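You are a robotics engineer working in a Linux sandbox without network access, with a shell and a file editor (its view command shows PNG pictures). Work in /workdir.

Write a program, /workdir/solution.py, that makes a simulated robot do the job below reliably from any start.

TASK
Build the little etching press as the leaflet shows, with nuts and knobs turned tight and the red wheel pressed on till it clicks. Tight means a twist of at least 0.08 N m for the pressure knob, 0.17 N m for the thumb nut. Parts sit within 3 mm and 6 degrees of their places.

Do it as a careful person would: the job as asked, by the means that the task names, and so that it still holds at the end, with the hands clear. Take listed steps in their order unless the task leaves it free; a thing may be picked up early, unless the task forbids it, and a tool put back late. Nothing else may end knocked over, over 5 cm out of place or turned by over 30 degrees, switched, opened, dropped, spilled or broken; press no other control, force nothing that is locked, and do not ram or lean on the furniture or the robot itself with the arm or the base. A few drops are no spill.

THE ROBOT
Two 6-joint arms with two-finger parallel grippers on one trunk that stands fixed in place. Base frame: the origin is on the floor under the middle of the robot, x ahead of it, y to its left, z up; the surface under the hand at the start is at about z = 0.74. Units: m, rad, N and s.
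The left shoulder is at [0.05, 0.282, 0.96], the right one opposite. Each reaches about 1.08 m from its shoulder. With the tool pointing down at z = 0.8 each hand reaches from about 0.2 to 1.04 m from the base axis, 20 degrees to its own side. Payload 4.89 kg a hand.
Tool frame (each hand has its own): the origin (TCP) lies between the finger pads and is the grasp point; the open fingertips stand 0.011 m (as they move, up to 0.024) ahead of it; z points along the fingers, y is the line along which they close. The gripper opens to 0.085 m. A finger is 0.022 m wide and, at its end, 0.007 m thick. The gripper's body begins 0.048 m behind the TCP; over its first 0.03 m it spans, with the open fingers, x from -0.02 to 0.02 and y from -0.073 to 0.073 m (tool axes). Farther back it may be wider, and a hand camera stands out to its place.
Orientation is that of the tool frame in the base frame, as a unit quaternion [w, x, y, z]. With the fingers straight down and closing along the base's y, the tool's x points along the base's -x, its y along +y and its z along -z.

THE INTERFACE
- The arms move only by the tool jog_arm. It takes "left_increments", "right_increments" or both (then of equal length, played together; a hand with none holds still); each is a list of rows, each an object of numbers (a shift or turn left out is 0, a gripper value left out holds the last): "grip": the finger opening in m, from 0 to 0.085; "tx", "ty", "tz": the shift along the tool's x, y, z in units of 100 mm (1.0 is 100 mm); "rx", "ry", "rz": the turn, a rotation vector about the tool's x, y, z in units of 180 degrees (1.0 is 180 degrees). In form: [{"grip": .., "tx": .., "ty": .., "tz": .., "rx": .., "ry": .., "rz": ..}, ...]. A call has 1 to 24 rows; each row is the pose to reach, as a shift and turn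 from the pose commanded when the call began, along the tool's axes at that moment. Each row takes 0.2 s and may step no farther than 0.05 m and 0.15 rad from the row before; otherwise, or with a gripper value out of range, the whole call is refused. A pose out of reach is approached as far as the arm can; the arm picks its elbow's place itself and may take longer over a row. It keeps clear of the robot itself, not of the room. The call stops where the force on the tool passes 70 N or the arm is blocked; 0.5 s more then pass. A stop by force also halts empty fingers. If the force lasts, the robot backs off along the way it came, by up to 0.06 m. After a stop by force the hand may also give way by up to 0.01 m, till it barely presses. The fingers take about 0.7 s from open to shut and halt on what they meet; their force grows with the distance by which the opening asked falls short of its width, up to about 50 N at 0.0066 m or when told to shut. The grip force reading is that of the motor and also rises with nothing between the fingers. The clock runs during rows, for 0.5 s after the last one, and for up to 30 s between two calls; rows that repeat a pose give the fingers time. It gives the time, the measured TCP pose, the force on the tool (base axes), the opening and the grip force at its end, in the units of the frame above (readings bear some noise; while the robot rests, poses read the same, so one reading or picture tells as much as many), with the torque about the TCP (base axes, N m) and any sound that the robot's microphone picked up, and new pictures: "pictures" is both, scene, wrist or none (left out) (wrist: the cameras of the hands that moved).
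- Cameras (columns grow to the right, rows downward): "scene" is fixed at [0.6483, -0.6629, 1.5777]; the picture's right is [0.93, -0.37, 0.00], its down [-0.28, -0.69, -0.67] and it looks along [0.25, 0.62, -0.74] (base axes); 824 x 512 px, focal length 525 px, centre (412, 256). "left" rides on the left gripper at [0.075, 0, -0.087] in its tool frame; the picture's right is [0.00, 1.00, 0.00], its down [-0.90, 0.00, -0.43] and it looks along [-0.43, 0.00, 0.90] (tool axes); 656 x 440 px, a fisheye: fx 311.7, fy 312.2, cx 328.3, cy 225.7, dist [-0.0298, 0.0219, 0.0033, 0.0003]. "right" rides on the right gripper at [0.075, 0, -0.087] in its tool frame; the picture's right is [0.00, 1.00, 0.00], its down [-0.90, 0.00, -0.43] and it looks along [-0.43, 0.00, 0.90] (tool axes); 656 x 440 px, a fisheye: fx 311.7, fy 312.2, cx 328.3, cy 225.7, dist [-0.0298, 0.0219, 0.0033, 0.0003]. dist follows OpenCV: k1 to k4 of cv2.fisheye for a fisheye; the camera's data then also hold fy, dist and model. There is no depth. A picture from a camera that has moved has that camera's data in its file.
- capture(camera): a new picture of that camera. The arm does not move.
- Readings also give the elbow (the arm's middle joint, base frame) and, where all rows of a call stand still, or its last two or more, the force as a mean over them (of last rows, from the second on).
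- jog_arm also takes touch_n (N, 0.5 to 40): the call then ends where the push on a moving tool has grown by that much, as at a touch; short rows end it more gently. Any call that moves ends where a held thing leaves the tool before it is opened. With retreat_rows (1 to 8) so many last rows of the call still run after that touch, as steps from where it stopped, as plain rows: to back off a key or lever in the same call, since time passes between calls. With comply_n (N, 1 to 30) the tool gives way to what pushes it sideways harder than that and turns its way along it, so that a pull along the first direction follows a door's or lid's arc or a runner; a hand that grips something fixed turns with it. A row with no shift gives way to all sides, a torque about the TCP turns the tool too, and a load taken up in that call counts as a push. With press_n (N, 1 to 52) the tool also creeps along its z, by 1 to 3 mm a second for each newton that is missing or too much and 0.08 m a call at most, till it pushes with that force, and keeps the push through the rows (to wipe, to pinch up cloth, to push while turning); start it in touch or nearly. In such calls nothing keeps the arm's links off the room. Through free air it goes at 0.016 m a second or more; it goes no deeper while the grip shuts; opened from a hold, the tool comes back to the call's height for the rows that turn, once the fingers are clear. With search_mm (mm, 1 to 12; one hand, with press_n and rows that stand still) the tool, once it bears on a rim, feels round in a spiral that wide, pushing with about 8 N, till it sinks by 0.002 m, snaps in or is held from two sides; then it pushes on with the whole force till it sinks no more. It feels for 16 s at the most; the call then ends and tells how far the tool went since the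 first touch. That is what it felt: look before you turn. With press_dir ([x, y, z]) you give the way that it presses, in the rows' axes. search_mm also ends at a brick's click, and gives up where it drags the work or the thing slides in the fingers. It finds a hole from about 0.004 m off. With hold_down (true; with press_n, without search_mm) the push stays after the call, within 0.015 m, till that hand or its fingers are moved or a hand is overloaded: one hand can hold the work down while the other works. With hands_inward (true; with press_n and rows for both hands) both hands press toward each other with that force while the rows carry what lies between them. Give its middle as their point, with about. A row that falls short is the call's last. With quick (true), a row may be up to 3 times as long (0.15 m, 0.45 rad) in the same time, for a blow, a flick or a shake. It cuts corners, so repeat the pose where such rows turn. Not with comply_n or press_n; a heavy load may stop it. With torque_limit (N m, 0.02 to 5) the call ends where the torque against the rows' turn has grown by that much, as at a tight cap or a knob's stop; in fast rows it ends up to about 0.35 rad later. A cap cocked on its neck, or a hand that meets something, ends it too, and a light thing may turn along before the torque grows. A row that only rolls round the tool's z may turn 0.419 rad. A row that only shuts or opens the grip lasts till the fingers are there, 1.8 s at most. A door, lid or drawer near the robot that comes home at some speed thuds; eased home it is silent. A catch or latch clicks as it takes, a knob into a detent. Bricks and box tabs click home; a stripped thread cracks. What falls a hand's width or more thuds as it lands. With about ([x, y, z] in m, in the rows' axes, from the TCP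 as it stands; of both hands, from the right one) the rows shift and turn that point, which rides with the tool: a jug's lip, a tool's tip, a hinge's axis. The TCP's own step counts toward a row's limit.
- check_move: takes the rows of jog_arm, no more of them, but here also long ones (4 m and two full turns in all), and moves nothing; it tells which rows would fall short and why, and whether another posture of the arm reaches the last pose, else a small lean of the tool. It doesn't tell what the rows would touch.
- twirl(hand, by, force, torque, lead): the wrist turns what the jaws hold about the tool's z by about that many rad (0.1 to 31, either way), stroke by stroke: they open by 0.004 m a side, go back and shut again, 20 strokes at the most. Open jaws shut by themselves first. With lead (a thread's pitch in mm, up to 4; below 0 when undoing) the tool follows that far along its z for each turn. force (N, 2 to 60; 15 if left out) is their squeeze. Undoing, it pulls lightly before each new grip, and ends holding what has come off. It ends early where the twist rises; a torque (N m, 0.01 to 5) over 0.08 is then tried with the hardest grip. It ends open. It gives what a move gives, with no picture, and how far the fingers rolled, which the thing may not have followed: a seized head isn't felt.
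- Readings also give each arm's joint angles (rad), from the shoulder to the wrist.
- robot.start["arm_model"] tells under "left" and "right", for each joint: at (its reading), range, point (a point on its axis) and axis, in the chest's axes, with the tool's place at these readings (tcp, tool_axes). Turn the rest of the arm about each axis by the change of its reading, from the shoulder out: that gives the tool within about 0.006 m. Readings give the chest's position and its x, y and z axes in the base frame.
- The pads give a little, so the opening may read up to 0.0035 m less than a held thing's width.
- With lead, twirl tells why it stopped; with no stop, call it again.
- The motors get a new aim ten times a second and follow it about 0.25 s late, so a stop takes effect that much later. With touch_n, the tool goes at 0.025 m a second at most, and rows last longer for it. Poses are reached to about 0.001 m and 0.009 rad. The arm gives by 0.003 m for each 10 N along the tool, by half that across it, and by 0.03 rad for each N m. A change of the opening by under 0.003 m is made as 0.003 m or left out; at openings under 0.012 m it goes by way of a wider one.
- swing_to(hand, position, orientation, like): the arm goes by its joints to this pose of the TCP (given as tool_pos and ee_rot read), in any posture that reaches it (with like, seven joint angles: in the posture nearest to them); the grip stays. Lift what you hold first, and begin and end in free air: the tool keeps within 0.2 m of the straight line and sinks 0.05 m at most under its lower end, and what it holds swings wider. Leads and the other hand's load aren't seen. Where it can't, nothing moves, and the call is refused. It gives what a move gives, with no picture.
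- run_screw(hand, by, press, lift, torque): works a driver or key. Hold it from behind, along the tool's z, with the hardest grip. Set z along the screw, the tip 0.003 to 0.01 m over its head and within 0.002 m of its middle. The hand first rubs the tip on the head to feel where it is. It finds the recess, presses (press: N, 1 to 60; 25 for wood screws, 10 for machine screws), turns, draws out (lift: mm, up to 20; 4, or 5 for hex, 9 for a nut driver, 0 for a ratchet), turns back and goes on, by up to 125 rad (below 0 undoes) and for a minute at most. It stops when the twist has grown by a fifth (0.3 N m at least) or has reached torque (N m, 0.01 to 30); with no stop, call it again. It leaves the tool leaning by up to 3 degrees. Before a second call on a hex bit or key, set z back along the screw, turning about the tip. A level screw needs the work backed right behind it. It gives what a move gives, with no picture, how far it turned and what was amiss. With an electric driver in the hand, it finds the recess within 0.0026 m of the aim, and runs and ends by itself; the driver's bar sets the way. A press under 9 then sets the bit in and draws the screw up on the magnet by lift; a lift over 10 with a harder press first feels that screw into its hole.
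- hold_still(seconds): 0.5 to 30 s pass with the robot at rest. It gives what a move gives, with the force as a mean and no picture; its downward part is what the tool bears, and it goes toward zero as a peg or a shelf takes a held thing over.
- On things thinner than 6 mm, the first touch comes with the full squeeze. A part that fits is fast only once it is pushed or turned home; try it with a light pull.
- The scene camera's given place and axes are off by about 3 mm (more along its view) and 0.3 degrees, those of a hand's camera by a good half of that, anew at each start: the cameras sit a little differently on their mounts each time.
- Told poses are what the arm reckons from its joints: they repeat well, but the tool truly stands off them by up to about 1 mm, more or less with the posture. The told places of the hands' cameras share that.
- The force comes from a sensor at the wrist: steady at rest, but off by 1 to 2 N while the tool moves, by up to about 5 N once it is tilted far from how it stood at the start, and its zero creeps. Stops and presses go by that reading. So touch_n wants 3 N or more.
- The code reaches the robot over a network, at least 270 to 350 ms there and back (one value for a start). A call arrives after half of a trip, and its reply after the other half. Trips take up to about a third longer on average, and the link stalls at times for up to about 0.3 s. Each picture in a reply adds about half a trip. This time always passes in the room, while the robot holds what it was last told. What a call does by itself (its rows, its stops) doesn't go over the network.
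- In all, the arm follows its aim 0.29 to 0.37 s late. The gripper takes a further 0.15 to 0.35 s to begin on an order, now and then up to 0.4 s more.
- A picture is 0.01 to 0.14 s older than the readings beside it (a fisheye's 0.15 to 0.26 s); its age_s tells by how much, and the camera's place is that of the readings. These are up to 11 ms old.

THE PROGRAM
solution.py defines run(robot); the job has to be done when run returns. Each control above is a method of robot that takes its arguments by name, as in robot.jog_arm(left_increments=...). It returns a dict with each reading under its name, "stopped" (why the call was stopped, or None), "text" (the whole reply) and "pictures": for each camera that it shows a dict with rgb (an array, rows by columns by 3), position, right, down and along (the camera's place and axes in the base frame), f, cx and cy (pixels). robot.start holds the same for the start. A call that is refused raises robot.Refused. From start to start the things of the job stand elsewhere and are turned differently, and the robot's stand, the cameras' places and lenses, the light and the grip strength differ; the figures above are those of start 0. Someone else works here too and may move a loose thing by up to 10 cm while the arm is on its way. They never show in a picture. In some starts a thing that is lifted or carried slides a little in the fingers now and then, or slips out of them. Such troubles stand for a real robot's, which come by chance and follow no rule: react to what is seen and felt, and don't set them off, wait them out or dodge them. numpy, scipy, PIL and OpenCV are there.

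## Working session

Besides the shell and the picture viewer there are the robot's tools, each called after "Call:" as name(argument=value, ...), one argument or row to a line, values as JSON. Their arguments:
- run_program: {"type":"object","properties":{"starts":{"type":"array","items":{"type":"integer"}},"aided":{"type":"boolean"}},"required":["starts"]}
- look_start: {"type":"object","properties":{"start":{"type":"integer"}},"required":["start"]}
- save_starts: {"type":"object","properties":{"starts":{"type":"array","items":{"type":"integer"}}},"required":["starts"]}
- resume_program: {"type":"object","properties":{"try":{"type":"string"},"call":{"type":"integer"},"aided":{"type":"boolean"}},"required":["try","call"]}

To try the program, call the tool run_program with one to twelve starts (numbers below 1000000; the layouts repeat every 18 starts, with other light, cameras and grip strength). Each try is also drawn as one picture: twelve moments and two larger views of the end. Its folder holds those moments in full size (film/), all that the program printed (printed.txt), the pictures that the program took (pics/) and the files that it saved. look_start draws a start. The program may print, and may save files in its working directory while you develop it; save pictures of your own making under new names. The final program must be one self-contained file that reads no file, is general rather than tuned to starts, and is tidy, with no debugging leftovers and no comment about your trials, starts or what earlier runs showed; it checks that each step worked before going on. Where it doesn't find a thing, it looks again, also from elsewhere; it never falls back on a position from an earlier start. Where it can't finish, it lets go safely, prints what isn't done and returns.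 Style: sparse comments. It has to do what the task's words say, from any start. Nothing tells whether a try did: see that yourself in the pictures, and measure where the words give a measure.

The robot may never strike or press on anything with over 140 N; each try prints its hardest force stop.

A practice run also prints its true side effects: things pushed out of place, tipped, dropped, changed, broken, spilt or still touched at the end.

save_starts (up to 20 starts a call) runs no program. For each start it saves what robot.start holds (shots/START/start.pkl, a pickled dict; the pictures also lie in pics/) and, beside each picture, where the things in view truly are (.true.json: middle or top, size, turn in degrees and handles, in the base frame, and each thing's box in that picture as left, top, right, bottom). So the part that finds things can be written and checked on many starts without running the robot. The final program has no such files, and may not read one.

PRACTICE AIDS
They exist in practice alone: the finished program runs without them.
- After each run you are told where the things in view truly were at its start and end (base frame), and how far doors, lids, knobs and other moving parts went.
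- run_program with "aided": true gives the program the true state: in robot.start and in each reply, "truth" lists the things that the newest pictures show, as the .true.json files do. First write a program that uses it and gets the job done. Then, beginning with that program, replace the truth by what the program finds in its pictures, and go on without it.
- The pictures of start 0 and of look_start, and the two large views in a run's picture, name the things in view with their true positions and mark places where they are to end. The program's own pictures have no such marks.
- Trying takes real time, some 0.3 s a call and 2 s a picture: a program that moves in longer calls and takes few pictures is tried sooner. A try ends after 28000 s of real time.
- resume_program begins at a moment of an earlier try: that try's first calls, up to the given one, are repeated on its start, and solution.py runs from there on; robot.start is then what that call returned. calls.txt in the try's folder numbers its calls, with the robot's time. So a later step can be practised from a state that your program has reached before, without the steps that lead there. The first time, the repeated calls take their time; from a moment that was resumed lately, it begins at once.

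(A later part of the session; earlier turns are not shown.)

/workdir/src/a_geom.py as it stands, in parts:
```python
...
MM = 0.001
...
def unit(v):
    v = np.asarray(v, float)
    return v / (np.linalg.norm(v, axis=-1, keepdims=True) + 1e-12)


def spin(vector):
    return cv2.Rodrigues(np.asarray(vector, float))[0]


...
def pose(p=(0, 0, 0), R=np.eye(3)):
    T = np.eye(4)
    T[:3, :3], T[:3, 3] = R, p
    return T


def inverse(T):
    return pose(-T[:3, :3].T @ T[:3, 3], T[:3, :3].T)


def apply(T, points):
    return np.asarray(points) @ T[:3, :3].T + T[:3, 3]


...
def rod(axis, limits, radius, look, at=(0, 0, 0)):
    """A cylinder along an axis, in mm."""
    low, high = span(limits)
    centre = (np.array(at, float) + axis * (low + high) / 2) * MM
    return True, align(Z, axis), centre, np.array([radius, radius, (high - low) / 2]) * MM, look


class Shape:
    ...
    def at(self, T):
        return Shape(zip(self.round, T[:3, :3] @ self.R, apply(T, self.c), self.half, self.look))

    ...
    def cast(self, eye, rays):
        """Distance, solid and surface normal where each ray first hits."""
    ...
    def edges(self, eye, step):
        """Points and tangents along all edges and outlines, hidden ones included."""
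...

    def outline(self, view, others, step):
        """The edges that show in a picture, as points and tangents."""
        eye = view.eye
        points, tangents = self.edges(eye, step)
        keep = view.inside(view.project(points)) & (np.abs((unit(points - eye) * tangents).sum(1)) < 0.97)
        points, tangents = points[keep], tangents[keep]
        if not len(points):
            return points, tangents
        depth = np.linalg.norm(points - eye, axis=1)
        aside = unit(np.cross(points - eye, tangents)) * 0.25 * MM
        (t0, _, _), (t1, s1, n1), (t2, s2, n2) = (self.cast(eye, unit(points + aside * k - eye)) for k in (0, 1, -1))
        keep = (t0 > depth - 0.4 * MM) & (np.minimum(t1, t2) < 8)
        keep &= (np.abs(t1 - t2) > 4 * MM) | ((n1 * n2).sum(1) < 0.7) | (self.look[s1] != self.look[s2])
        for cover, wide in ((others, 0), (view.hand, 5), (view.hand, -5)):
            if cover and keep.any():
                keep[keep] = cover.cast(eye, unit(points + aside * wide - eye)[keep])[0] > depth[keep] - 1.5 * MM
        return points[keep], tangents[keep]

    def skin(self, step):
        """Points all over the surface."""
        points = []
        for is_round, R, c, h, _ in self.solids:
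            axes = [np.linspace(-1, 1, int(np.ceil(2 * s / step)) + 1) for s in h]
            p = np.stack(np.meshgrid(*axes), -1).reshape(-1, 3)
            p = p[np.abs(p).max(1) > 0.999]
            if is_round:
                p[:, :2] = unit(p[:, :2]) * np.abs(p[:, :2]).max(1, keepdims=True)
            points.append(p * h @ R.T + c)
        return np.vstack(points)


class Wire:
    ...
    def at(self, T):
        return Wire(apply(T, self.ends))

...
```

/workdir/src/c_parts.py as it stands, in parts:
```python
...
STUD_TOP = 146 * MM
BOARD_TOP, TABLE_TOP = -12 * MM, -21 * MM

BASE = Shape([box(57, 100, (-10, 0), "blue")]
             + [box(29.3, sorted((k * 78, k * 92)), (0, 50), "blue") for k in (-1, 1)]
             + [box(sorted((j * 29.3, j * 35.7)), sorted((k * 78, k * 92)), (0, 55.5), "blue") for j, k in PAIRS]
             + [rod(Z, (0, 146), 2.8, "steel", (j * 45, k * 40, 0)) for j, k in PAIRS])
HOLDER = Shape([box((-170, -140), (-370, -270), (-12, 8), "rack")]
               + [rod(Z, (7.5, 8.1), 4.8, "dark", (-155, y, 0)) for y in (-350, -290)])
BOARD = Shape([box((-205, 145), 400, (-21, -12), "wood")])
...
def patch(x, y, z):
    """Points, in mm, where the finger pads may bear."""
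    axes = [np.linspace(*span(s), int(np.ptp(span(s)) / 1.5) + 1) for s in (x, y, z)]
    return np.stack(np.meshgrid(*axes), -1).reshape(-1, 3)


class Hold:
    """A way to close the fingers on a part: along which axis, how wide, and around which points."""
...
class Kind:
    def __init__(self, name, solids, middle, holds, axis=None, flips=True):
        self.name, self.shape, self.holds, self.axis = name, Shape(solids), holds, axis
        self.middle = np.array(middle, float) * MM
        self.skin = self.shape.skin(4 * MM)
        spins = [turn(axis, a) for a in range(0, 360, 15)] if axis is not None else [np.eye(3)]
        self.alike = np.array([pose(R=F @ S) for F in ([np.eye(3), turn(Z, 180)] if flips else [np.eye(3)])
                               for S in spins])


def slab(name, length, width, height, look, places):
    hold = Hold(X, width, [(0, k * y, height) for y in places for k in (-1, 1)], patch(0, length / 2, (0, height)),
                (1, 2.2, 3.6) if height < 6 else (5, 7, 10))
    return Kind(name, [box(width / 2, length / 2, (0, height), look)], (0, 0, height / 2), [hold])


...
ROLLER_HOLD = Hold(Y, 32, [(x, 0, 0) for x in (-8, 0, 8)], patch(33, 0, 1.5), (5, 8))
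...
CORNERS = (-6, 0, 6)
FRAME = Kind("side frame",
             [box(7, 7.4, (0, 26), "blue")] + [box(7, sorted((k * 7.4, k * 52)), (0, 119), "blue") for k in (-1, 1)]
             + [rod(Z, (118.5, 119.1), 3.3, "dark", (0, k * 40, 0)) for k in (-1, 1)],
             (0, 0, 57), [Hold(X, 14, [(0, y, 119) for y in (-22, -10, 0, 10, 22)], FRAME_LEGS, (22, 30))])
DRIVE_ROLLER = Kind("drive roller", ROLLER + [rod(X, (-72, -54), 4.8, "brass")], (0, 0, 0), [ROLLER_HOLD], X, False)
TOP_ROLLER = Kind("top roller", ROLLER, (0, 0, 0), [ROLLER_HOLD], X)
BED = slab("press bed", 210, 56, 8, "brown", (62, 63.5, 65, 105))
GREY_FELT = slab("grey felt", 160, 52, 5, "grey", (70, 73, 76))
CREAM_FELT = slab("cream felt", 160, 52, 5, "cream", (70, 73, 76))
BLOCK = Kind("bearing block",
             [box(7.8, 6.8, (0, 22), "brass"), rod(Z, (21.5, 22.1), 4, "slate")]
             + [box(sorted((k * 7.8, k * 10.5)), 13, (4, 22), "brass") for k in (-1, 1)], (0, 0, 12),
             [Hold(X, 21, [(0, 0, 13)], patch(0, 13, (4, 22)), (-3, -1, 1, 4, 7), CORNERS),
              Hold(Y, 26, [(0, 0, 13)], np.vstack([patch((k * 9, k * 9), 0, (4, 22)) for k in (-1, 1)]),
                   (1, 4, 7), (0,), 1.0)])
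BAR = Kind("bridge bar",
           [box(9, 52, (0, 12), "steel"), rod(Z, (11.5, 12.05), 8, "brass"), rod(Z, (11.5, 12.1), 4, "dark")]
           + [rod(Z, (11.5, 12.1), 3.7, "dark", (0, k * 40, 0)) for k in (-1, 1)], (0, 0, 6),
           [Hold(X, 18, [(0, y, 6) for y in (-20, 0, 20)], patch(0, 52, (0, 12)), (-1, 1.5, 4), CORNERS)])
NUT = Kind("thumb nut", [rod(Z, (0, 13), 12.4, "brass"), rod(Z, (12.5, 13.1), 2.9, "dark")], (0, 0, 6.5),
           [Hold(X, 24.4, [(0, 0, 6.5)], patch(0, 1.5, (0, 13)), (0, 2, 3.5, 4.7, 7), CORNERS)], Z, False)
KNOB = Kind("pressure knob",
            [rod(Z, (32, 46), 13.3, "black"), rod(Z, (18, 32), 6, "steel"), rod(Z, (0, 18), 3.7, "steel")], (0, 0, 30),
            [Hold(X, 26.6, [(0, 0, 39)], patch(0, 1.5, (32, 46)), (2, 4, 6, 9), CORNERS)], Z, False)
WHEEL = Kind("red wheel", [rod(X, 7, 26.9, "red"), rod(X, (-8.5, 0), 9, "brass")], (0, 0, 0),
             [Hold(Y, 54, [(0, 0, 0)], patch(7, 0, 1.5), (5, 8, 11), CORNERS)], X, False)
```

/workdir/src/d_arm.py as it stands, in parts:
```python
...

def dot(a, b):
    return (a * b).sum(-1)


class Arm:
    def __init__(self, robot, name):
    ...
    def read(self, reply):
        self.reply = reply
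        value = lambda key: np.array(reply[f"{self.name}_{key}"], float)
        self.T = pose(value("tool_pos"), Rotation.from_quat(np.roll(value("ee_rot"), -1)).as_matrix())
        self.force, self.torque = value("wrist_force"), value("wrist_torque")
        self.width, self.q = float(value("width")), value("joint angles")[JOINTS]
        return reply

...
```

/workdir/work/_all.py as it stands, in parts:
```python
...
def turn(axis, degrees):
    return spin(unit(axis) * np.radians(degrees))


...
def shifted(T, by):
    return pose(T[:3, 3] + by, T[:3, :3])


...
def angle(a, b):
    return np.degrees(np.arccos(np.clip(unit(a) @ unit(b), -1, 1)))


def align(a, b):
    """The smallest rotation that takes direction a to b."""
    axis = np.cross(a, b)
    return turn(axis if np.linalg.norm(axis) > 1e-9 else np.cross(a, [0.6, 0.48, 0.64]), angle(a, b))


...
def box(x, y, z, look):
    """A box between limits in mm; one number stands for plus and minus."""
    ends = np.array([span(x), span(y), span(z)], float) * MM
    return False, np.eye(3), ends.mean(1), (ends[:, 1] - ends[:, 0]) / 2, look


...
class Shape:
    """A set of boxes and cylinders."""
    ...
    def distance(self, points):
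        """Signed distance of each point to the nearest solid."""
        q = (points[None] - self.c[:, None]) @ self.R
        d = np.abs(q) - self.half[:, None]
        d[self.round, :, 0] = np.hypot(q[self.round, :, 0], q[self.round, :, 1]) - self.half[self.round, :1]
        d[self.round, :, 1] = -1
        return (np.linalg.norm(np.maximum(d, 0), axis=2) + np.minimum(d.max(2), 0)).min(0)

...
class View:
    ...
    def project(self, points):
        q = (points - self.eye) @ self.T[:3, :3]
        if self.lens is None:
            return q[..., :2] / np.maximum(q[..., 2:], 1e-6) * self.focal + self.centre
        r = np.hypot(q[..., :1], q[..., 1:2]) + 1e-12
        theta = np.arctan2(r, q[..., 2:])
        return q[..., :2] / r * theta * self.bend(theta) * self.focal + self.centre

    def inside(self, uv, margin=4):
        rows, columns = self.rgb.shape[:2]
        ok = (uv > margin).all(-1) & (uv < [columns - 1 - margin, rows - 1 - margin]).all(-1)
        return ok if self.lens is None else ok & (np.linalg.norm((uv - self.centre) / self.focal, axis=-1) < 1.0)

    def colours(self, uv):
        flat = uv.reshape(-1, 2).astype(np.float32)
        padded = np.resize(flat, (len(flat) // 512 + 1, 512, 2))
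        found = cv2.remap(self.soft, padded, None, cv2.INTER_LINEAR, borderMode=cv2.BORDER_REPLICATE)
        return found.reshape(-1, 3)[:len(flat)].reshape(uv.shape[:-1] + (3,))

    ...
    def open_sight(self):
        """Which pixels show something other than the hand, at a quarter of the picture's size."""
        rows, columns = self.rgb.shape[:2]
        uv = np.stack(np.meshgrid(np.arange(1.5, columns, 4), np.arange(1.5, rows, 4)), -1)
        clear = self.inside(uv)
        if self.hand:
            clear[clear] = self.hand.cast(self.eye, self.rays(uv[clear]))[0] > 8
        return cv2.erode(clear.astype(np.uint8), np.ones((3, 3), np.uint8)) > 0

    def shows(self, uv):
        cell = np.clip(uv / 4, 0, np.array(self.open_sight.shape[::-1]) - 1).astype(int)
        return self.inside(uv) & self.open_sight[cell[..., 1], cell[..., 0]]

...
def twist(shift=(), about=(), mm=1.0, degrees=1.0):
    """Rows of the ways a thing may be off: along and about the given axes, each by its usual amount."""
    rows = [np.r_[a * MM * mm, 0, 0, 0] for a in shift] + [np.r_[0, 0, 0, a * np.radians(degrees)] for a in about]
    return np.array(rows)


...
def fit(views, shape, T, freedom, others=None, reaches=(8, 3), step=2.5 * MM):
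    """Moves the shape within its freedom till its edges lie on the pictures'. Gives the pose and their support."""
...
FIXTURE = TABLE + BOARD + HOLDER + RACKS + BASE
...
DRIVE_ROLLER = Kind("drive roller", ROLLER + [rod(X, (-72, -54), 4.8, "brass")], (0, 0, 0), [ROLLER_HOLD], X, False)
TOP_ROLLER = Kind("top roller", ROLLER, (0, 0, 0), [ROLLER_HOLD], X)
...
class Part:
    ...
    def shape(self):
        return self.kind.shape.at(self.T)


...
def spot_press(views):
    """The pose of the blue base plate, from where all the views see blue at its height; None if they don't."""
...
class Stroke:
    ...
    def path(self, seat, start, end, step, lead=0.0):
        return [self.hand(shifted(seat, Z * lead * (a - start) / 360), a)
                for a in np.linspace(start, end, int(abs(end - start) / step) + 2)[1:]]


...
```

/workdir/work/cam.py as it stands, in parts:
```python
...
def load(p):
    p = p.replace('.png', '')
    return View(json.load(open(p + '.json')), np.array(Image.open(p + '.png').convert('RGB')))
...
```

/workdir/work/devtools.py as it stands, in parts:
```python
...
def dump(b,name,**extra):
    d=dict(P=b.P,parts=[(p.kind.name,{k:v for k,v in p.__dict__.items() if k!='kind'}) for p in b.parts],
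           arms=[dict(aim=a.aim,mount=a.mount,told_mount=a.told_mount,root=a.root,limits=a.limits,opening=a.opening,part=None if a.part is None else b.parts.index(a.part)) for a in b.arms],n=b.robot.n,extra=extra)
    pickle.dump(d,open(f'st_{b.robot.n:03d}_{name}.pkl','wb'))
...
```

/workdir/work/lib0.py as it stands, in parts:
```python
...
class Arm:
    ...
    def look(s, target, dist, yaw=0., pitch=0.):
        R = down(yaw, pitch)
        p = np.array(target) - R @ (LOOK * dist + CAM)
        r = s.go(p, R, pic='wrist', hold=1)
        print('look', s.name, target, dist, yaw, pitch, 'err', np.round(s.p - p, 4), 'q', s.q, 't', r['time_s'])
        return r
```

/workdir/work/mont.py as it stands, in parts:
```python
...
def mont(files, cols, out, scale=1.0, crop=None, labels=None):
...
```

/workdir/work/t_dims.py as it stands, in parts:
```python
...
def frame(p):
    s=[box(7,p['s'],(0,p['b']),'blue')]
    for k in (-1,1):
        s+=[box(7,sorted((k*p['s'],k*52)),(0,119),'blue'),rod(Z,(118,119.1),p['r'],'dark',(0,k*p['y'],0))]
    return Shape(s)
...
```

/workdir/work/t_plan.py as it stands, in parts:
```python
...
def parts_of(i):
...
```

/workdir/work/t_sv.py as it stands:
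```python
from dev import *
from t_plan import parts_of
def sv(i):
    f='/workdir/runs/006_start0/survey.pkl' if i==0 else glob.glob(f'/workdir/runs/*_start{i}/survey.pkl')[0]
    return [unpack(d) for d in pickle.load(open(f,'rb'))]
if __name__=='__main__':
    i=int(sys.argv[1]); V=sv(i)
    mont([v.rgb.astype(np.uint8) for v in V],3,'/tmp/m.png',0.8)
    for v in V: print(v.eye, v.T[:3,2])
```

View /tmp/m.png

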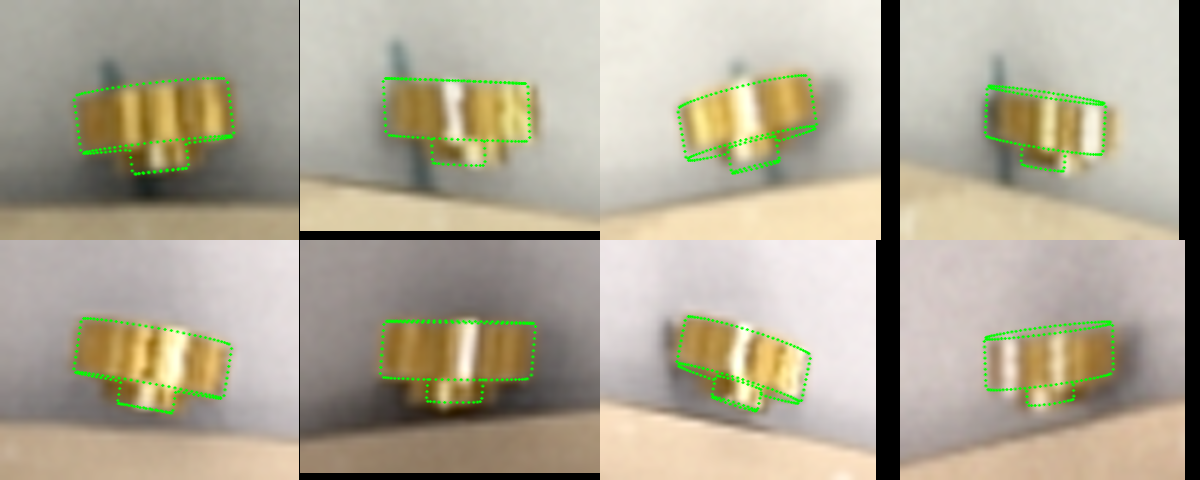

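```bash
cd /workdir; python3 - <<'E'
import re
p='src/a_geom.py'; s=open(p).read()
old=s[s.index('    def outline(self, view, others, step):\n        """The edges that show'):s.index('    def skin(self')]
new='''    def showing(self, eye, points, tangents):
        """Which of these edge points the shape itself lets the eye see as edges."""
        depth = np.linalg.norm(points - eye, axis=1)
        aside = unit(np.cross(points - eye, tangents)) * 0.25 * MM
        (t0, _, _), (t1, s1, n1), (t2, s2, n2) = (self.cast(eye, unit(points + aside * k - eye)) for k in (0, 1, -1))
        keep = (t0 > depth - 0.4 * MM) & (np.minimum(t1, t2) < 8) & (np.abs(dot(unit(points - eye), tangents)) < 0.97)
        return keep & ((np.abs(t1 - t2) > 4 * MM) | (dot(n1, n2) < 0.7) | (self.look[s1] != self.look[s2]))

    def outline(self, view, others, step):
        """The edges that show in a picture, as points and tangents."""
        eye = view.eye
        points, tangents = self.edges(eye, step)
        keep = view.inside(view.project(points))
        if keep.any():
            keep[keep] = self.showing(eye, points[keep], tangents[keep])
        depth = np.linalg.norm(points - eye, axis=1)
        aside = unit(np.cross(points - eye, tangents)) * 1.25 * MM
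        for cover, wide in ((others, 0), (view.hand, 1), (view.hand, -1)):
            if cover and keep.any():
                keep[keep] = cover.cast(eye, unit(points + aside * wide - eye)[keep])[0] > depth[keep] - 1.5 * MM
        return points[keep], tangents[keep]

'''
s=s.replace(old,new)
s=s.replace('''def spin(vector):''','''def dot(a, b):
    return (a * b).sum(-1)


def spin(vector):''')
open(p,'w').write(s)
p='src/d_arm.py'; s=open(p).read()
s=s.replace('''def dot(a, b):
    return (a * b).sum(-1)


''','')
open(p,'w').write(s)
p='src/c_parts.py'; s=open(p).read()
old=s[s.index('NUT = Kind('):s.index('KNOB = Kind(')]
new='''NUT = Kind("thumb nut",
           [rod(Z, (4, 13), 12.4, "brass"), rod(Z, (0, 4), 7, "brass"), rod(Z, (12.5, 13.1), 2.9, "dark"),
            rod(Z, (-0.1, 0.5), 2.9, "dark")], (0, 0, 8),
           [Hold(X, 24.4, [(0, 0, 8.5)], patch(0, 1.5, (4, 13)), (2, 3.5, 5, 6.7, 9), CORNERS)], Z, False)
'''
s=s.replace(old,new)
open(p,'w').write(s)
E
cat > work/t_vol.py <<'E'
from t_sv import *
CELL, LEVEL = 2*MM, 3*MM
class EdgeField:
    """How well the views agree on a level edge, for each place, height and direction over the bench."""
    def __init__(self, views, P, known):
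        self.xs, self.ys = np.arange(-0.36, 0.22, CELL), np.arange(-0.6, 0.56, CELL)
        self.maps, self.levels = [], {}
        side = np.arange(-300, 301) * MM
        square = np.stack(np.meshgrid(side, side, [0], indexing="ij"), -1)[:, :, 0]
        for view in views:
            eye = apply(inverse(P), view.eye)
            uv = view.project(apply(P, square + eye * [1, 1, 0]))
            dx, dy = (cv2.Sobel(view.colours(uv), -1, k, 1 - k, scale=1 / 8) for k in (0, 1))
            xx, xy, yy = dot(dx, dx), dot(dx, dy), dot(dy, dy)
            weight = view.shows(uv) * (1 + dot(square, square) / eye[2] ** 2).astype(np.float32) ** -2
            fresh = np.ones(weight.shape, np.uint8)
            rays = apply(inverse(P), known.outline(view, None, 1.5 * MM)[0]) - eye
            cells = np.rint(rays[:, :2] * eye[2] / -rays[:, 2:] / MM + 300).astype(int)
            fresh[tuple(cells[((cells >= 0) & (cells <= 600)).all(1)].T)] = 0
            fresh = cv2.erode(fresh, np.ones((5, 5), np.uint8))
            power = [np.sqrt(np.abs(xx * s * s - 2 * xy * s * c + yy * c * c)) for c, s in
                     ((np.float32(np.cos(a)), np.float32(np.sin(a))) for a in np.arange(8) * np.pi / 8)]
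            clear = [np.maximum(power[k] - 1.5 * power[k - 4] - 1, 0) * fresh for k in range(8)]
            clear = [cv2.blur(c / (c + 5), (2, 2)) * weight for c in clear]
            self.maps.append((eye, (np.pad(clear + [weight], ((0, 0), (1, 1), (1, 1))) * 255).astype(np.uint8)))

    def level(self, k):
        if k not in self.levels:
            total = np.zeros((9, len(self.xs), len(self.ys)), np.float32)
            for eye, maps in self.maps:
                i, j = (np.clip(np.rint((a - e) * eye[2] / (eye[2] - k * LEVEL) / MM + 301.5), 0, 602).astype(int)
                        for a, e in zip((self.xs, self.ys), eye))
                total += maps[:, i][:, :, j]
            self.levels[k] = np.pad(total[:8] / (total[8] + 100) * 255, ((0, 0), (60, 60), (60, 60))).astype(np.uint8)
        return self.levels[k]

    def match(self, points, tangents):
        score = np.zeros((len(self.xs), len(self.ys)), np.uint16)
        cells = np.rint(points / [CELL, CELL, LEVEL] + [60, 60, 0]).astype(int)
        for (i, j, k), way in zip(cells, np.rint(np.arctan2(tangents[:, 1], tangents[:, 0]) / np.pi * 8).astype(int) % 8):
            score += self.level(k)[way, i:i + len(self.xs), j:j + len(self.ys)]
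        return score / np.float32(255 * len(points))
if __name__=='__main__':
    i=int(sys.argv[1]); V=sv(i); t=time.time(); P=spot_press(V); print(time.time()-t)
    F=EdgeField(V,P,(BOARD+HOLDER+BASE).at(P)); print(time.time()-t)
    ims=[]
    for k in (-4,0,3):
        ims.append(np.repeat(F.level(k).max(0)[60:-60,60:-60,None],3,2)); print(time.time()-t)
    S=NUT.shape.at(pose([0,0,-.012])); e=Z*0.3; p,tn=S.edges(e,3*MM); k=S.showing(e,p,tn); 
    m=F.match(p[k],tn[k]); print(k.sum(),time.time()-t,m.max())
    ims.append(np.repeat((np.clip(m/0.6,0,1)*255).astype(np.uint8)[...,None],3,2))
    mont(ims,2,'/tmp/m.png',1.3)
E
cd work; python3 t_vol.py 7
```

```text
12.727363348007202
15.578510046005249
15.646600723266602
15.713865518569946
15.779698610305786
38 15.783706188201904 0.53467494
```

View /tmp/m.png

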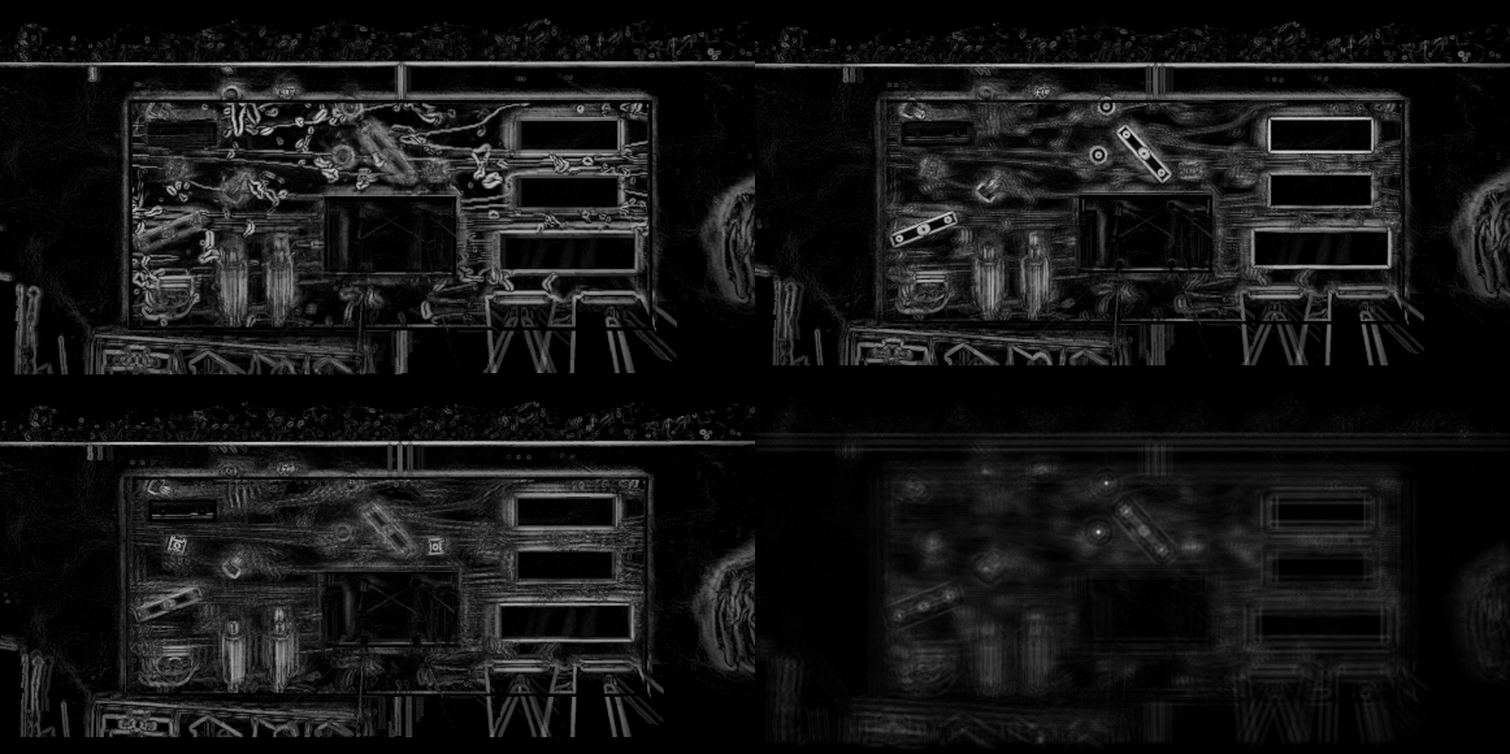

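```bash
cd /workdir/work; cat > t_col.py <<'E'
from t_sv import *
import collections
STARTS=[0,1,2,3,4,5,6,7,8,9,10,11,13]
def cachedP(i):
    f=f'/tmp/P{i}.pkl'
    if not os.path.exists(f):
        V=sv(i); P=spot_press(V)
        P,s=fit(V,BASE,P,np.vstack([twist((X,Y,Z),(Z,),1,.3),twist((),(X,Y),0,.05)]),None,(4,3),4*MM); pickle.dump(P,open(f,'wb'))
    return pickle.load(open(f,'rb'))
if __name__=='__main__':
    D=collections.defaultdict(list)
    for i in STARTS:
        V=sv(i); P=cachedP(i); P0,parts=parts_of(i); print(i,(P[:3,3]-P0[:3,3]-Z*.002)*1e3)
        S=sum((p.shape for p in parts if p.T[2,2]>.99 or p.kind in (DRIVE_ROLLER,TOP_ROLLER)),FIXTURE.at(P))
        uv=np.stack(np.meshgrid(np.arange(2,656,5.),np.arange(2,440,5.)),-1).reshape(-1,2)
        for v in V:
            u=uv[v.shows(uv)]; r=v.rays(u); u=u[r[:,2]<-.65]; r=r[r[:,2]<-.65]
            t,s,n=S.cast(v.eye,r); look=np.where(t<8,S.look[s],'none'); c=np.log(v.colours(u)+8)
            if (look=='wood').sum()<50: continue
            ref=np.median(c[look=='wood'],0)
            for l in set(look): D[l].append((c[look==l]-ref)[:60])
    pickle.dump(dict(D),open('/tmp/col.pkl','wb'))
    for l,a in D.items():
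        a=np.vstack(a); f=np.stack([a.mean(1),a[:,0]-a[:,2],a[:,1]-(a[:,0]+a[:,2])/2],1)
        print(f'{l:6s}',len(a),*[np.percentile(f[:,k],[10,25,50,75,90]) for k in range(3)])
E
time python3 t_col.py
```

```text
0 [-0.58  0.13 -0.35]
1 [-0.87  0.35 -0.41]
2 [-0.75  0.1   0.28]
3 [-0.63  0.55  0.21]
4 [-1.74 -0.93  0.42]
5 [ 0.47 -0.6   0.18]
6 [-0.86  0.09  0.21]
7 [-0.84  0.71 -0.93]
8 [-0.13  1.3  -0.25]
9 [-0.91 -0.03  0.97]
10 [-0.67  0.18 -0.35]
11 [-0.38 -0.02 -0.24]
13 [ 0.17  0.88 -0.19]
grey   5163 [-0.56 -0.48 -0.35 -0.3  -0.24] [-0.32 -0.31 -0.29 -0.28 -0.21] [-0.06 -0.05 -0.05 -0.04 -0.04]
slate  258 [-0.76 -0.63 -0.51 -0.33 -0.15] [-0.2  -0.11  0.08  0.25  0.38] [-0.03 -0.02  0.03  0.08  0.12]
wood   9360 [-0.3  -0.1   0.04  0.12  0.17] [-0.12 -0.04 -0.    0.01  0.04] [-0.03 -0.01 -0.    0.01  0.01]
blue   7835 [-0.89 -0.7  -0.53 -0.44 -0.36] [-0.9  -0.85 -0.79 -0.69 -0.4 ] [-0.03 -0.02 -0.01  0.    0.01]
steel  7747 [-0.57 -0.36 -0.08  0.15  0.32] [-0.34 -0.31 -0.26 -0.14 -0.02] [-0.05 -0.05 -0.04 -0.02 -0.  ]
brass  7323 [-0.76 -0.57 -0.36 -0.13  0.2 ] [0.05 0.32 0.58 0.72 0.86] [0.03 0.09 0.17 0.22 0.25]
cream  5125 [0.04 0.12 0.19 0.23 0.27] [-0.14 -0.13 -0.12 -0.11 -0.1 ] [-0.01 -0.   -0.    0.    0.01]
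rack   7806 [-0.88 -0.7  -0.34 -0.11 -0.04] [0.23 0.32 0.37 0.41 0.48] [-0.    0.01  0.02  0.02  0.03]
brown  4775 [-1.17 -1.05 -0.95 -0.84 -0.76] [0.03 0.06 0.1  0.14 0.19] [-0.12 -0.11 -0.1  -0.08 -0.04]
table  9360 [-0.11  0.04  0.17  0.24  0.29] [-0.3  -0.29 -0.27 -0.26 -0.24] [-0.05 -0.04 -0.04 -0.03 -0.03]
none   4680 [-0.41 -0.35 -0.29 -0.21 -0.14] [-0.21 -0.2  -0.18 -0.17 -0.16] [-0.02 -0.02 -0.01 -0.01 -0.01]
black  221 [-1.31 -1.25 -1.05 -0.75 -0.59] [-0.28 -0.26 -0.2  -0.    0.22] [-0.06 -0.05 -0.04 -0.02 -0.  ]
dark   1450 [-1.67 -1.28 -0.9  -0.57 -0.25] [-0.27 -0.17  0.38  0.69  0.98] [-0.05 -0.03  0.03  0.12  0.25]
red    2162 [-1.46 -1.24 -0.99 -0.69 -0.45] [0.44 0.64 0.82 0.94 1.03] [-0.46 -0.43 -0.39 -0.28 -0.17]
real	3m2.241s
user	3m44.535s
sys	0m24.249s
```

```bash
cd /workdir; python3 - <<'E'
p='src/f_find.py'; s=open(p).read()
s+='''

# Brightness, warmth and greenness beside the board's wood, and how much each varies.
TINTS = {"grey": ((-0.38, -0.29, -0.05), (0.25, 0.07, 0.04)), "steel": ((-0.1, -0.28, -0.04), (0.6, 0.12, 0.05)),
         "cream": ((0.18, -0.12, 0.0), (0.25, 0.06, 0.03)), "brass": ((-0.35, 0.62, 0.19), (0.7, 0.33, 0.09)),
         "blue": ((-0.6, -0.8, -0.01), (0.5, 0.25, 0.08)), "brown": ((-0.95, 0.1, -0.1), (0.35, 0.16, 0.06)),
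         "black": ((-1.3, -0.24, -0.05), (0.5, 0.2, 0.06)), "red": ((-1.0, 0.85, -0.4), (0.7, 0.35, 0.16))}
TABLE_TINT = (0.17, -0.27, -0.04)
CELL, LEVEL, RIM = 2 * MM, 3 * MM, 56


def tint(rgb):
    return np.log(rgb + 8) @ np.array([(1 / 3, 1, -0.5), (1 / 3, 0, 1), (1 / 3, -1, -0.5)], np.float32)


def likeness(tints, look):
    usual, spread = np.array(TINTS[look], np.float32)
    return 1 / (1 + (((tints - usual) / spread) ** 2).sum(-1) ** 2 / 4)


def wood_tint(view, P):
    """The tint that the board's wood has in this picture."""
    ground = patch((-260, 140), 560, 0)[::89] * MM
    on_board = BOARD.distance(ground + Z * BOARD_TOP) < MM
    uv = view.project(apply(P, ground + Z * np.where(on_board, BOARD_TOP, TABLE_TOP)[:, None]))
    return np.median((tint(view.colours(uv)) - np.outer(~on_board, TABLE_TINT))[view.shows(uv)], 0).astype(np.float32)


class Evidence:
    """How well the views agree, for each place and height over the bench, on a level edge or on a colour."""

    def __init__(self, views, P, known):
        self.xs, self.ys = np.arange(-0.27, 0.2, CELL), np.arange(-0.56, 0.56, CELL)
        self.maps, self.layers = [], {}
        side = np.arange(-300, 301) * MM
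        square = np.stack(np.meshgrid(side, side, [0], indexing="ij"), -1)[:, :, 0]
        for view in views:
            eye = apply(inverse(P), view.eye)
            uv = view.project(apply(P, square + eye * [1, 1, 0]))
            rgb, weight = view.colours(uv), view.shows(uv) * (1 + dot(square, square) / eye[2] ** 2) ** -2
            rays = apply(inverse(P), known.outline(view, None, 1.5 * MM)[0]) - eye
            cells = np.rint(rays[:, :2] * eye[2] / -rays[:, 2:] / MM + 300).astype(int)
            fresh = np.ones(weight.shape, np.uint8)
            fresh[tuple(cells[((cells >= 0) & (cells <= 600)).all(1)].T)] = 0
            fresh = cv2.erode(fresh, np.ones((4, 4), np.uint8))
            dx, dy = (cv2.Sobel(rgb, -1, k, 1 - k, scale=1 / 8) for k in (0, 1))
            xx, xy, yy = dot(dx, dx), dot(dx, dy), dot(dy, dy)
            power = [np.sqrt(np.abs(xx * s * s - 2 * xy * s * c + yy * c * c))
                     for c, s, _ in np.float32([turn(Z, 22.5 * k)[:, 0] for k in range(8)])]
            clear = [np.maximum(power[k] - 1.5 * power[k - 4] - 1, 0) * fresh for k in range(8)]
            tints = tint(rgb) - wood_tint(view, P)
            maps = {"seen": 1, **{k: cv2.blur(c / (c + 5), (2, 2)) for k, c in enumerate(clear)},
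                    **{look: likeness(tints, look) for look in TINTS}}
            self.maps.append((eye, {key: np.pad(m * weight * 255, 1).astype(np.uint8) for key, m in maps.items()}))

    def layer(self, key, level):
        if (key, level) not in self.layers:
            total = np.zeros((len(self.xs), len(self.ys)), np.float32)
            for eye, maps in self.maps:
                i, j = (np.clip(np.rint((a - e) * eye[2] / (eye[2] - level * LEVEL) / MM + 301.5), 0, 602).astype(int)
                        for a, e in zip((self.xs, self.ys), eye))
                total += maps[key][i][:, j]
            if key != "seen":
                total = np.pad(total / (self.layer("seen", level) + 100) * 255, RIM).astype(np.uint8)
            self.layers[key, level] = total
        return self.layers[key, level]

    def match(self, points, keys):
        """The mean evidence at these points, for each shift of them over the bench."""
        score = np.zeros((len(self.xs), len(self.ys)), np.uint16)
        for (i, j, level), key in zip(np.rint(points / [CELL, CELL, LEVEL] + [RIM, RIM, 0]).astype(int), keys):
            score += self.layer(key, level)[i:i + len(self.xs), j:j + len(self.ys)]
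        return score * np.float32(1 / 255 / len(points))

    def guesses(self, kind, count):
        """The likeliest resting poses of a kind, in the press's frame."""
        ground = np.stack(np.meshgrid(self.xs, self.ys, [0], indexing="ij"), -1)[:, :, 0]
        inside = -Shape([box((-205, 145), 400, 900, "wood")]).distance(ground.reshape(-1, 3)).reshape(ground.shape[:2])
        found = []
        for T, yaws, points, tangents, spots, looks in rests_of(kind):
            reach = np.hypot(*points.T[:2]).max()
            floors = [(TABLE_TOP, inside < 0), (BOARD_TOP, inside > -5 * MM)]
            floors += [(RACK_TOP, inside > 0)] if kind.racked else [(-16.5 * MM, (inside < 6 * MM) & (inside > -reach))]
            best, which, poses = np.zeros(inside.shape, np.float32), np.zeros(inside.shape, int), []
            for yaw, (height, allowed) in itertools.product(yaws, floors):
                S = pose(Z * height, turn(Z, yaw))
                ways = np.rint((np.degrees(np.arctan2(tangents[:, 1], tangents[:, 0])) + yaw) / 22.5).astype(int) % 8
                score = self.match(apply(S, points), ways) * (self.match(apply(S, spots), looks) + 0.1) * allowed
                which[score > best] = len(poses)
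                best = np.maximum(best, score)
                poses.append(S @ T)
            peaks = np.argwhere((best == cv2.dilate(best, np.ones((5, 5), np.uint8))) & (best > 0.02))
            peaks = sorted(map(tuple, peaks), key=lambda ij: -best[ij])[:count]
            found += [(best[ij], shifted(poses[which[ij]], ground[ij])) for ij in peaks]
        return sorted(found, key=lambda f: -f[0])


@functools.lru_cache(maxsize=None)
def rests_of(kind):
    """Each way that a kind may lie: its pose, the turns that tell apart, and what shows from above."""
    found = []
    for up in kind.ups:
        R = align(unit(up), Z)
        T = pose(-(R @ kind.middle) * [1, 1, 0] - Z * (kind.skin @ R[2]).min(), R)
        shape, eye = kind.shape.at(T), Z * 0.4
        points, tangents = shape.edges(eye, MM)
        keep = np.nonzero(shape.showing(eye, points, tangents) & (np.abs(tangents[:, 2]) < 0.8))[0]
        keep = keep[np.linspace(0, len(keep) - 1, 44).astype(int)]
        rays = unit(np.random.default_rng(0).uniform(*np.percentile(points, (0, 100), 0), (200, 3)) - eye)
        depth, solid, _ = shape.cast(eye, rays)
        hit = np.nonzero((depth < 8) & np.isin(shape.look[solid], list(TINTS)))[0][:14]
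        same = [a for a in (15, 180, 360) if np.abs(kind.alike[:, :3, :3] - R.T @ turn(Z, a) @ R).max((1, 2)).min() < 0.01]
        step = np.degrees(3 * MM / np.hypot(*points.T[:2]).max())
        yaws = np.linspace(0, same[0], 1 if same[0] == 15 else int(same[0] / step / 2 + 1) * 2, endpoint=False)
        found.append((T, yaws, points[keep], tangents[keep], eye + rays[hit] * depth[hit, None], shape.look[solid[hit]]))
    return found
'''
open(p,'w').write(s)
p='src/c_parts.py'; s=open(p).read()
s=s.replace('BOARD_TOP, TABLE_TOP = -12 * MM, -21 * MM','RACK_TOP, BOARD_TOP, TABLE_TOP = -4.3 * MM, -12 * MM, -21 * MM')
s=s.replace('''    def __init__(self, name, solids, middle, holds, axis=None, flips=True):
        self.name, self.shape, self.holds, self.axis = name, Shape(solids), holds, axis
''','''    """A kind of part: its shape, the ways to hold it, the sides that may lie up, and its symmetry."""

    def __init__(self, name, solids, middle, holds, ups=(Z,), axis=None, flips=True, racked=False):
        self.name, self.shape, self.holds, self.ups, self.racked = name, Shape(solids), holds, ups, racked
''')
s=s.replace('(0, 0, height / 2), [hold])','(0, 0, height / 2), [hold], racked=True)')
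s=s.replace('FRAME_LEGS, (22, 30))])','FRAME_LEGS, (22, 30))], (Z, X))')
s=s.replace('(0, 0, 0), [ROLLER_HOLD], X, False)','(0, 0, 0), [ROLLER_HOLD],\n                    axis=X, flips=False)')
s=s.replace('[ROLLER_HOLD], X)','[ROLLER_HOLD], axis=X)')
s=s.replace('(1, 4, 7), (0,), 1.0)])','(1, 4, 7), (0,), 1.0)], (Z, X, Y, -Z))')
s=s.replace('(-1, 1.5, 4), CORNERS)])','(-1, 1.5, 4), CORNERS)],\n           (Z, X, -Z))')
s=s.replace('(2, 3.5, 5, 6.7, 9), CORNERS)], Z, False)','(2, 3.5, 5, 6.7, 9), CORNERS)], (Z, X, -Z), Z, False)')
s=s.replace('(2, 4, 6, 9), CORNERS)], Z, False)','(2, 4, 6, 9), CORNERS)],\n            (Z, X + 0.29 * Z, -Z), Z, False)')
s=s.replace('(5, 8, 11), CORNERS)], X, False)','(5, 8, 11), CORNERS)], (Z, -X, X), X, False)')
open(p,'w').write(s)
E
cd work; cat > t_g.py <<'E'
from t_col import *
ALL=[FRAME,DRIVE_ROLLER,TOP_ROLLER,BED,GREY_FELT,CREAM_FELT,BLOCK,BAR,NUT,KNOB,WHEEL]
if __name__=='__main__':
  for i in map(int,sys.argv[1:]):
    V=sv(i); P=cachedP(i); P0,parts=parts_of(i); t=time.time()
    E=Evidence(V,P,(BOARD+HOLDER+BASE).at(P)); print('start',i,round(time.time()-t,1))
    for k in ALL:
        t=time.time(); g=E.guesses(k,8); out=[]
        for s,T in g[:9]:
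            m=apply(P@T,k.middle); d=[np.linalg.norm(m-p.middle) for p in parts if p.kind is k]
            out.append(f'{s:.2f}'+(f'*{np.argmin(d)}({min(d)*1e3:.0f},u{angle(T[:3,2],Z):.0f})' if min(d)<0.012 else ''))
        print(f'  {k.name:14s}{time.time()-t:4.1f}s',*out)
E
python3 t_g.py 7 13
```

```text
start 7 5.9
  side frame     2.4s 0.09 0.09 0.08 0.08 0.08 0.08 0.08 0.08 0.08
  drive roller   1.5s 0.19 0.18 0.18*0(2,u0) 0.18 0.17 0.17 0.17 0.16
  top roller     0.4s 0.19 0.19 0.18 0.18 0.18*0(1,u0) 0.18 0.18 0.18
  press bed      1.0s 0.44*0(4,u0) 0.35 0.31 0.30 0.25 0.20 0.15 0.13
  grey felt      0.9s 0.38*0(3,u0) 0.24 0.23 0.20 0.19 0.15 0.15 0.15
  cream felt     0.5s 0.62*0(2,u0) 0.33 0.32 0.14 0.13 0.13 0.13 0.12
  bearing block  1.0s 0.34*1(1,u0) 0.27*1(3,u180) 0.24*1(3,u90) 0.23*0(2,u0) 0.22*1(1,u90) 0.21*0(3,u180) 0.19*0(3,u90) 0.17*0(2,u90) 0.12
  bridge bar     1.8s 0.56*0(2,u180) 0.53*0(2,u0) 0.47*1(2,u180) 0.44*1(1,u0) 0.31 0.31 0.31 0.30 0.30
  thumb nut      0.3s 0.39*1(1,u0) 0.31*1(3,u180) 0.25*0(1,u0) 0.24 0.23*2(2,u0) 0.20*0(3,u180) 0.20*2(5,u180) 0.18 0.16
  pressure knob  1.0s 0.24*0(11,u74) 0.19 0.12 0.12 0.11 0.11 0.11 0.10 0.10
  red wheel      0.9s 0.14*0(2,u0) 0.13 0.12 0.10 0.10 0.08 0.07 0.05 0.05
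start 13 5.8
  side frame     2.5s 0.10 0.09 0.08 0.08 0.08 0.08 0.08 0.08 0.06
  drive roller   1.7s 0.19*0(2,u0) 0.18 0.18 0.18 0.18 0.17 0.17 0.17
  top roller     0.5s 0.20 0.19 0.19 0.18 0.18 0.18 0.18 0.18
  press bed      0.8s 0.42*0(1,u0) 0.32*0(11,u0) 0.30 0.28 0.27 0.27 0.23 0.23
  grey felt      0.9s 0.36*0(1,u0) 0.22 0.21 0.18 0.18 0.17 0.17 0.16
  cream felt     0.9s 0.59*0(1,u0) 0.14 0.13 0.13 0.13 0.11 0.11 0.11
  bearing block  0.8s 0.24*1(6,u180) 0.24*1(4,u0) 0.21*1(4,u90) 0.21*0(0,u0) 0.18*1(6,u90) 0.16*0(2,u180) 0.15 0.15 0.14*0(2,u90)
  bridge bar     2.0s 0.53*0(1,u180) 0.52*1(1,u180) 0.46*0(1,u0) 0.46*1(1,u0) 0.39 0.33 0.32 0.31 0.31
  thumb nut      0.2s 0.44*2(1,u0) 0.39*3(1,u0) 0.36*2(3,u180) 0.34*0(3,u0) 0.34*1(2,u0) 0.28*3(3,u180) 0.27*0(2,u180) 0.25*1(3,u180) 0.19
  pressure knob  0.7s 0.27 0.23 0.15 0.15 0.12 0.12 0.11 0.10 0.10
  red wheel      0.9s 0.12*0(2,u0) 0.11 0.10 0.09 0.09 0.08 0.07 0.07 0.07
```

```bash
cd /workdir; python3 - <<'E'
p='src/f_find.py'; s=open(p).read()
s=s.replace('CELL, LEVEL, RIM = 2 * MM, 3 * MM, 56','PIXEL, CELL, LEVEL, RIM = 1.3 * MM, 2 * MM, 3 * MM, 56')
s=s.replace('np.arange(-300, 301) * MM','np.arange(-300, 301) * PIXEL')
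s=s.replace('/ -rays[:, 2:] / MM + 300','/ -rays[:, 2:] / PIXEL + 300').replace('level * LEVEL) / MM + 301.5','level * LEVEL) / PIXEL + 301.5')
s=s.replace('(1 + dot(square, square) / eye[2] ** 2) ** -2','(1 + dot(square, square) / eye[2] ** 2) ** -1.5')
s=s.replace('np.ones((4, 4), np.uint8))\n            dx','np.ones((3, 3), np.uint8))\n            dx')
s=s.replace('''                score = self.match(apply(S, points), ways) * (self.match(apply(S, spots), looks) + 0.1) * allowed
''','''                first, second = (self.match(apply(S, points[half]), ways[half]) for half in (slice(22), slice(22, 44)))
                score = np.sqrt(first * second) * (self.match(apply(S, spots), looks) + 0.1) * allowed
''')
s=s.replace('''        keep = np.nonzero(shape.showing(eye, points, tangents) & (np.abs(tangents[:, 2]) < 0.8))[0]
        keep = keep[np.linspace(0, len(keep) - 1, 44).astype(int)]
''','''        level = shape.showing(eye, points, tangents) & (np.abs(tangents[:, 2]) < 0.8)
        halves = [np.nonzero(level & (np.abs(tangents[:, :2]).argmax(1) == k))[0] for k in (0, 1)]
        keep = np.concatenate([half[np.linspace(0, len(half) - 1, 22).astype(int)] for half in halves])
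''')
open(p,'w').write(s)
E
cd work; sed -i 's/m=apply(P@T,k.middle); d=\[np.linalg.norm(m-p.middle) for/m=apply(P@T,mid(k)); d=[np.linalg.norm(m-apply(p.T,mid(k))) for/; s/^if __name__/mid=lambda k:(k.skin.min(0)+k.skin.max(0))\/2\nif __name__/' t_g.py; python3 t_g.py 7 & python3 t_g.py 13 >/tmp/b; wait; cat /tmp/b
```

```text
start 7 5.1
  side frame     2.3s 0.14*1(5,u0) 0.13 0.13 0.12*0(5,u0) 0.11 0.11 0.11 0.11 0.10
  drive roller   1.0s 0.20 0.16*0(1,u0) 0.15 0.14 0.14 0.14 0.14 0.14
  top roller     0.3s 0.19*0(2,u0) 0.16 0.16 0.15 0.15 0.15 0.15 0.14
  press bed      0.6s 0.47*0(4,u0) 0.23*0(10,u0) 0.18 0.16 0.15 0.15 0.12 0.12
  grey felt      0.5s 0.40*0(3,u0) 0.15 0.12 0.11 0.11 0.11 0.10 0.09
  cream felt     0.6s 0.61*0(2,u0) 0.31*0(8,u0) 0.21 0.16 0.16 0.16 0.15 0.15
  bearing block  0.9s 0.34*1(1,u0) 0.30*1(1,u180) 0.24*1(1,u90) 0.24*1(3,u90) 0.24*0(3,u0) 0.22*0(2,u180) 0.20*0(3,u90) 0.19*0(5,u90) 0.18*0(6,u90)
  bridge bar     2.2s 0.52*0(2,u0) 0.51*0(2,u180) 0.45*1(1,u180) 0.43*1(1,u0) 0.30 0.29*0(3,u90) 0.27*1(4,u90) 0.25 0.25
  thumb nut      0.2s 0.41*1(1,u0) 0.34*1(1,u180) 0.26*0(2,u0) 0.25*2(2,u0) 0.25 0.23*0(2,u180) 0.22 0.22*2(3,u180) 0.18
  pressure knob  0.6s 0.25*0(1,u74) 0.22 0.14 0.13 0.13 0.12 0.12 0.12 0.10
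  red wheel      0.5s 0.19*0(3,u0) 0.17 0.16 0.13 0.11 0.10 0.10 0.09 0.08
start 13 6.0
  side frame     2.8s 0.12*1(2,u0) 0.11 0.10 0.10*1(7,u0) 0.09 0.09 0.09 0.09 0.09
  drive roller   1.0s 0.20*0(1,u0) 0.18 0.15 0.15 0.14 0.14 0.14 0.14
  top roller     0.4s 0.19*0(2,u0) 0.19 0.17 0.16 0.15 0.15 0.14 0.14
  press bed      0.6s 0.47*0(1,u0) 0.16 0.15 0.13 0.12 0.12 0.11 0.10
  grey felt      0.6s 0.40*0(1,u0) 0.14 0.13 0.11 0.11 0.10 0.10 0.10
  cream felt     0.5s 0.60*0(1,u0) 0.17 0.16 0.16 0.16 0.16 0.14 0.14
  bearing block  0.6s 0.25*1(4,u0) 0.24*1(4,u180) 0.23*0(0,u0) 0.22*1(5,u90) 0.20*1(5,u90) 0.19*0(0,u180) 0.16 0.16*0(3,u90) 0.14*0(5,u90)
  bridge bar     1.5s 0.52*0(1,u180) 0.52*1(1,u180) 0.49*1(1,u0) 0.45*0(1,u0) 0.29*1(9,u180) 0.28*0(3,u90) 0.28*0(9,u180) 0.27 0.26*1(6,u90)
  thumb nut      0.4s 0.46*2(1,u0) 0.42*3(1,u0) 0.37*2(1,u180) 0.37*1(1,u0) 0.34*0(3,u0) 0.32*3(1,u180) 0.28*0(3,u180) 0.27*1(2,u180) 0.22
  pressure knob  0.8s 0.27*0(2,u74) 0.25 0.17 0.16 0.13 0.13 0.11 0.11 0.11
  red wheel      0.5s 0.18*0(1,u0) 0.16 0.15 0.13 0.11 0.09 0.08 0.07 0.07
```

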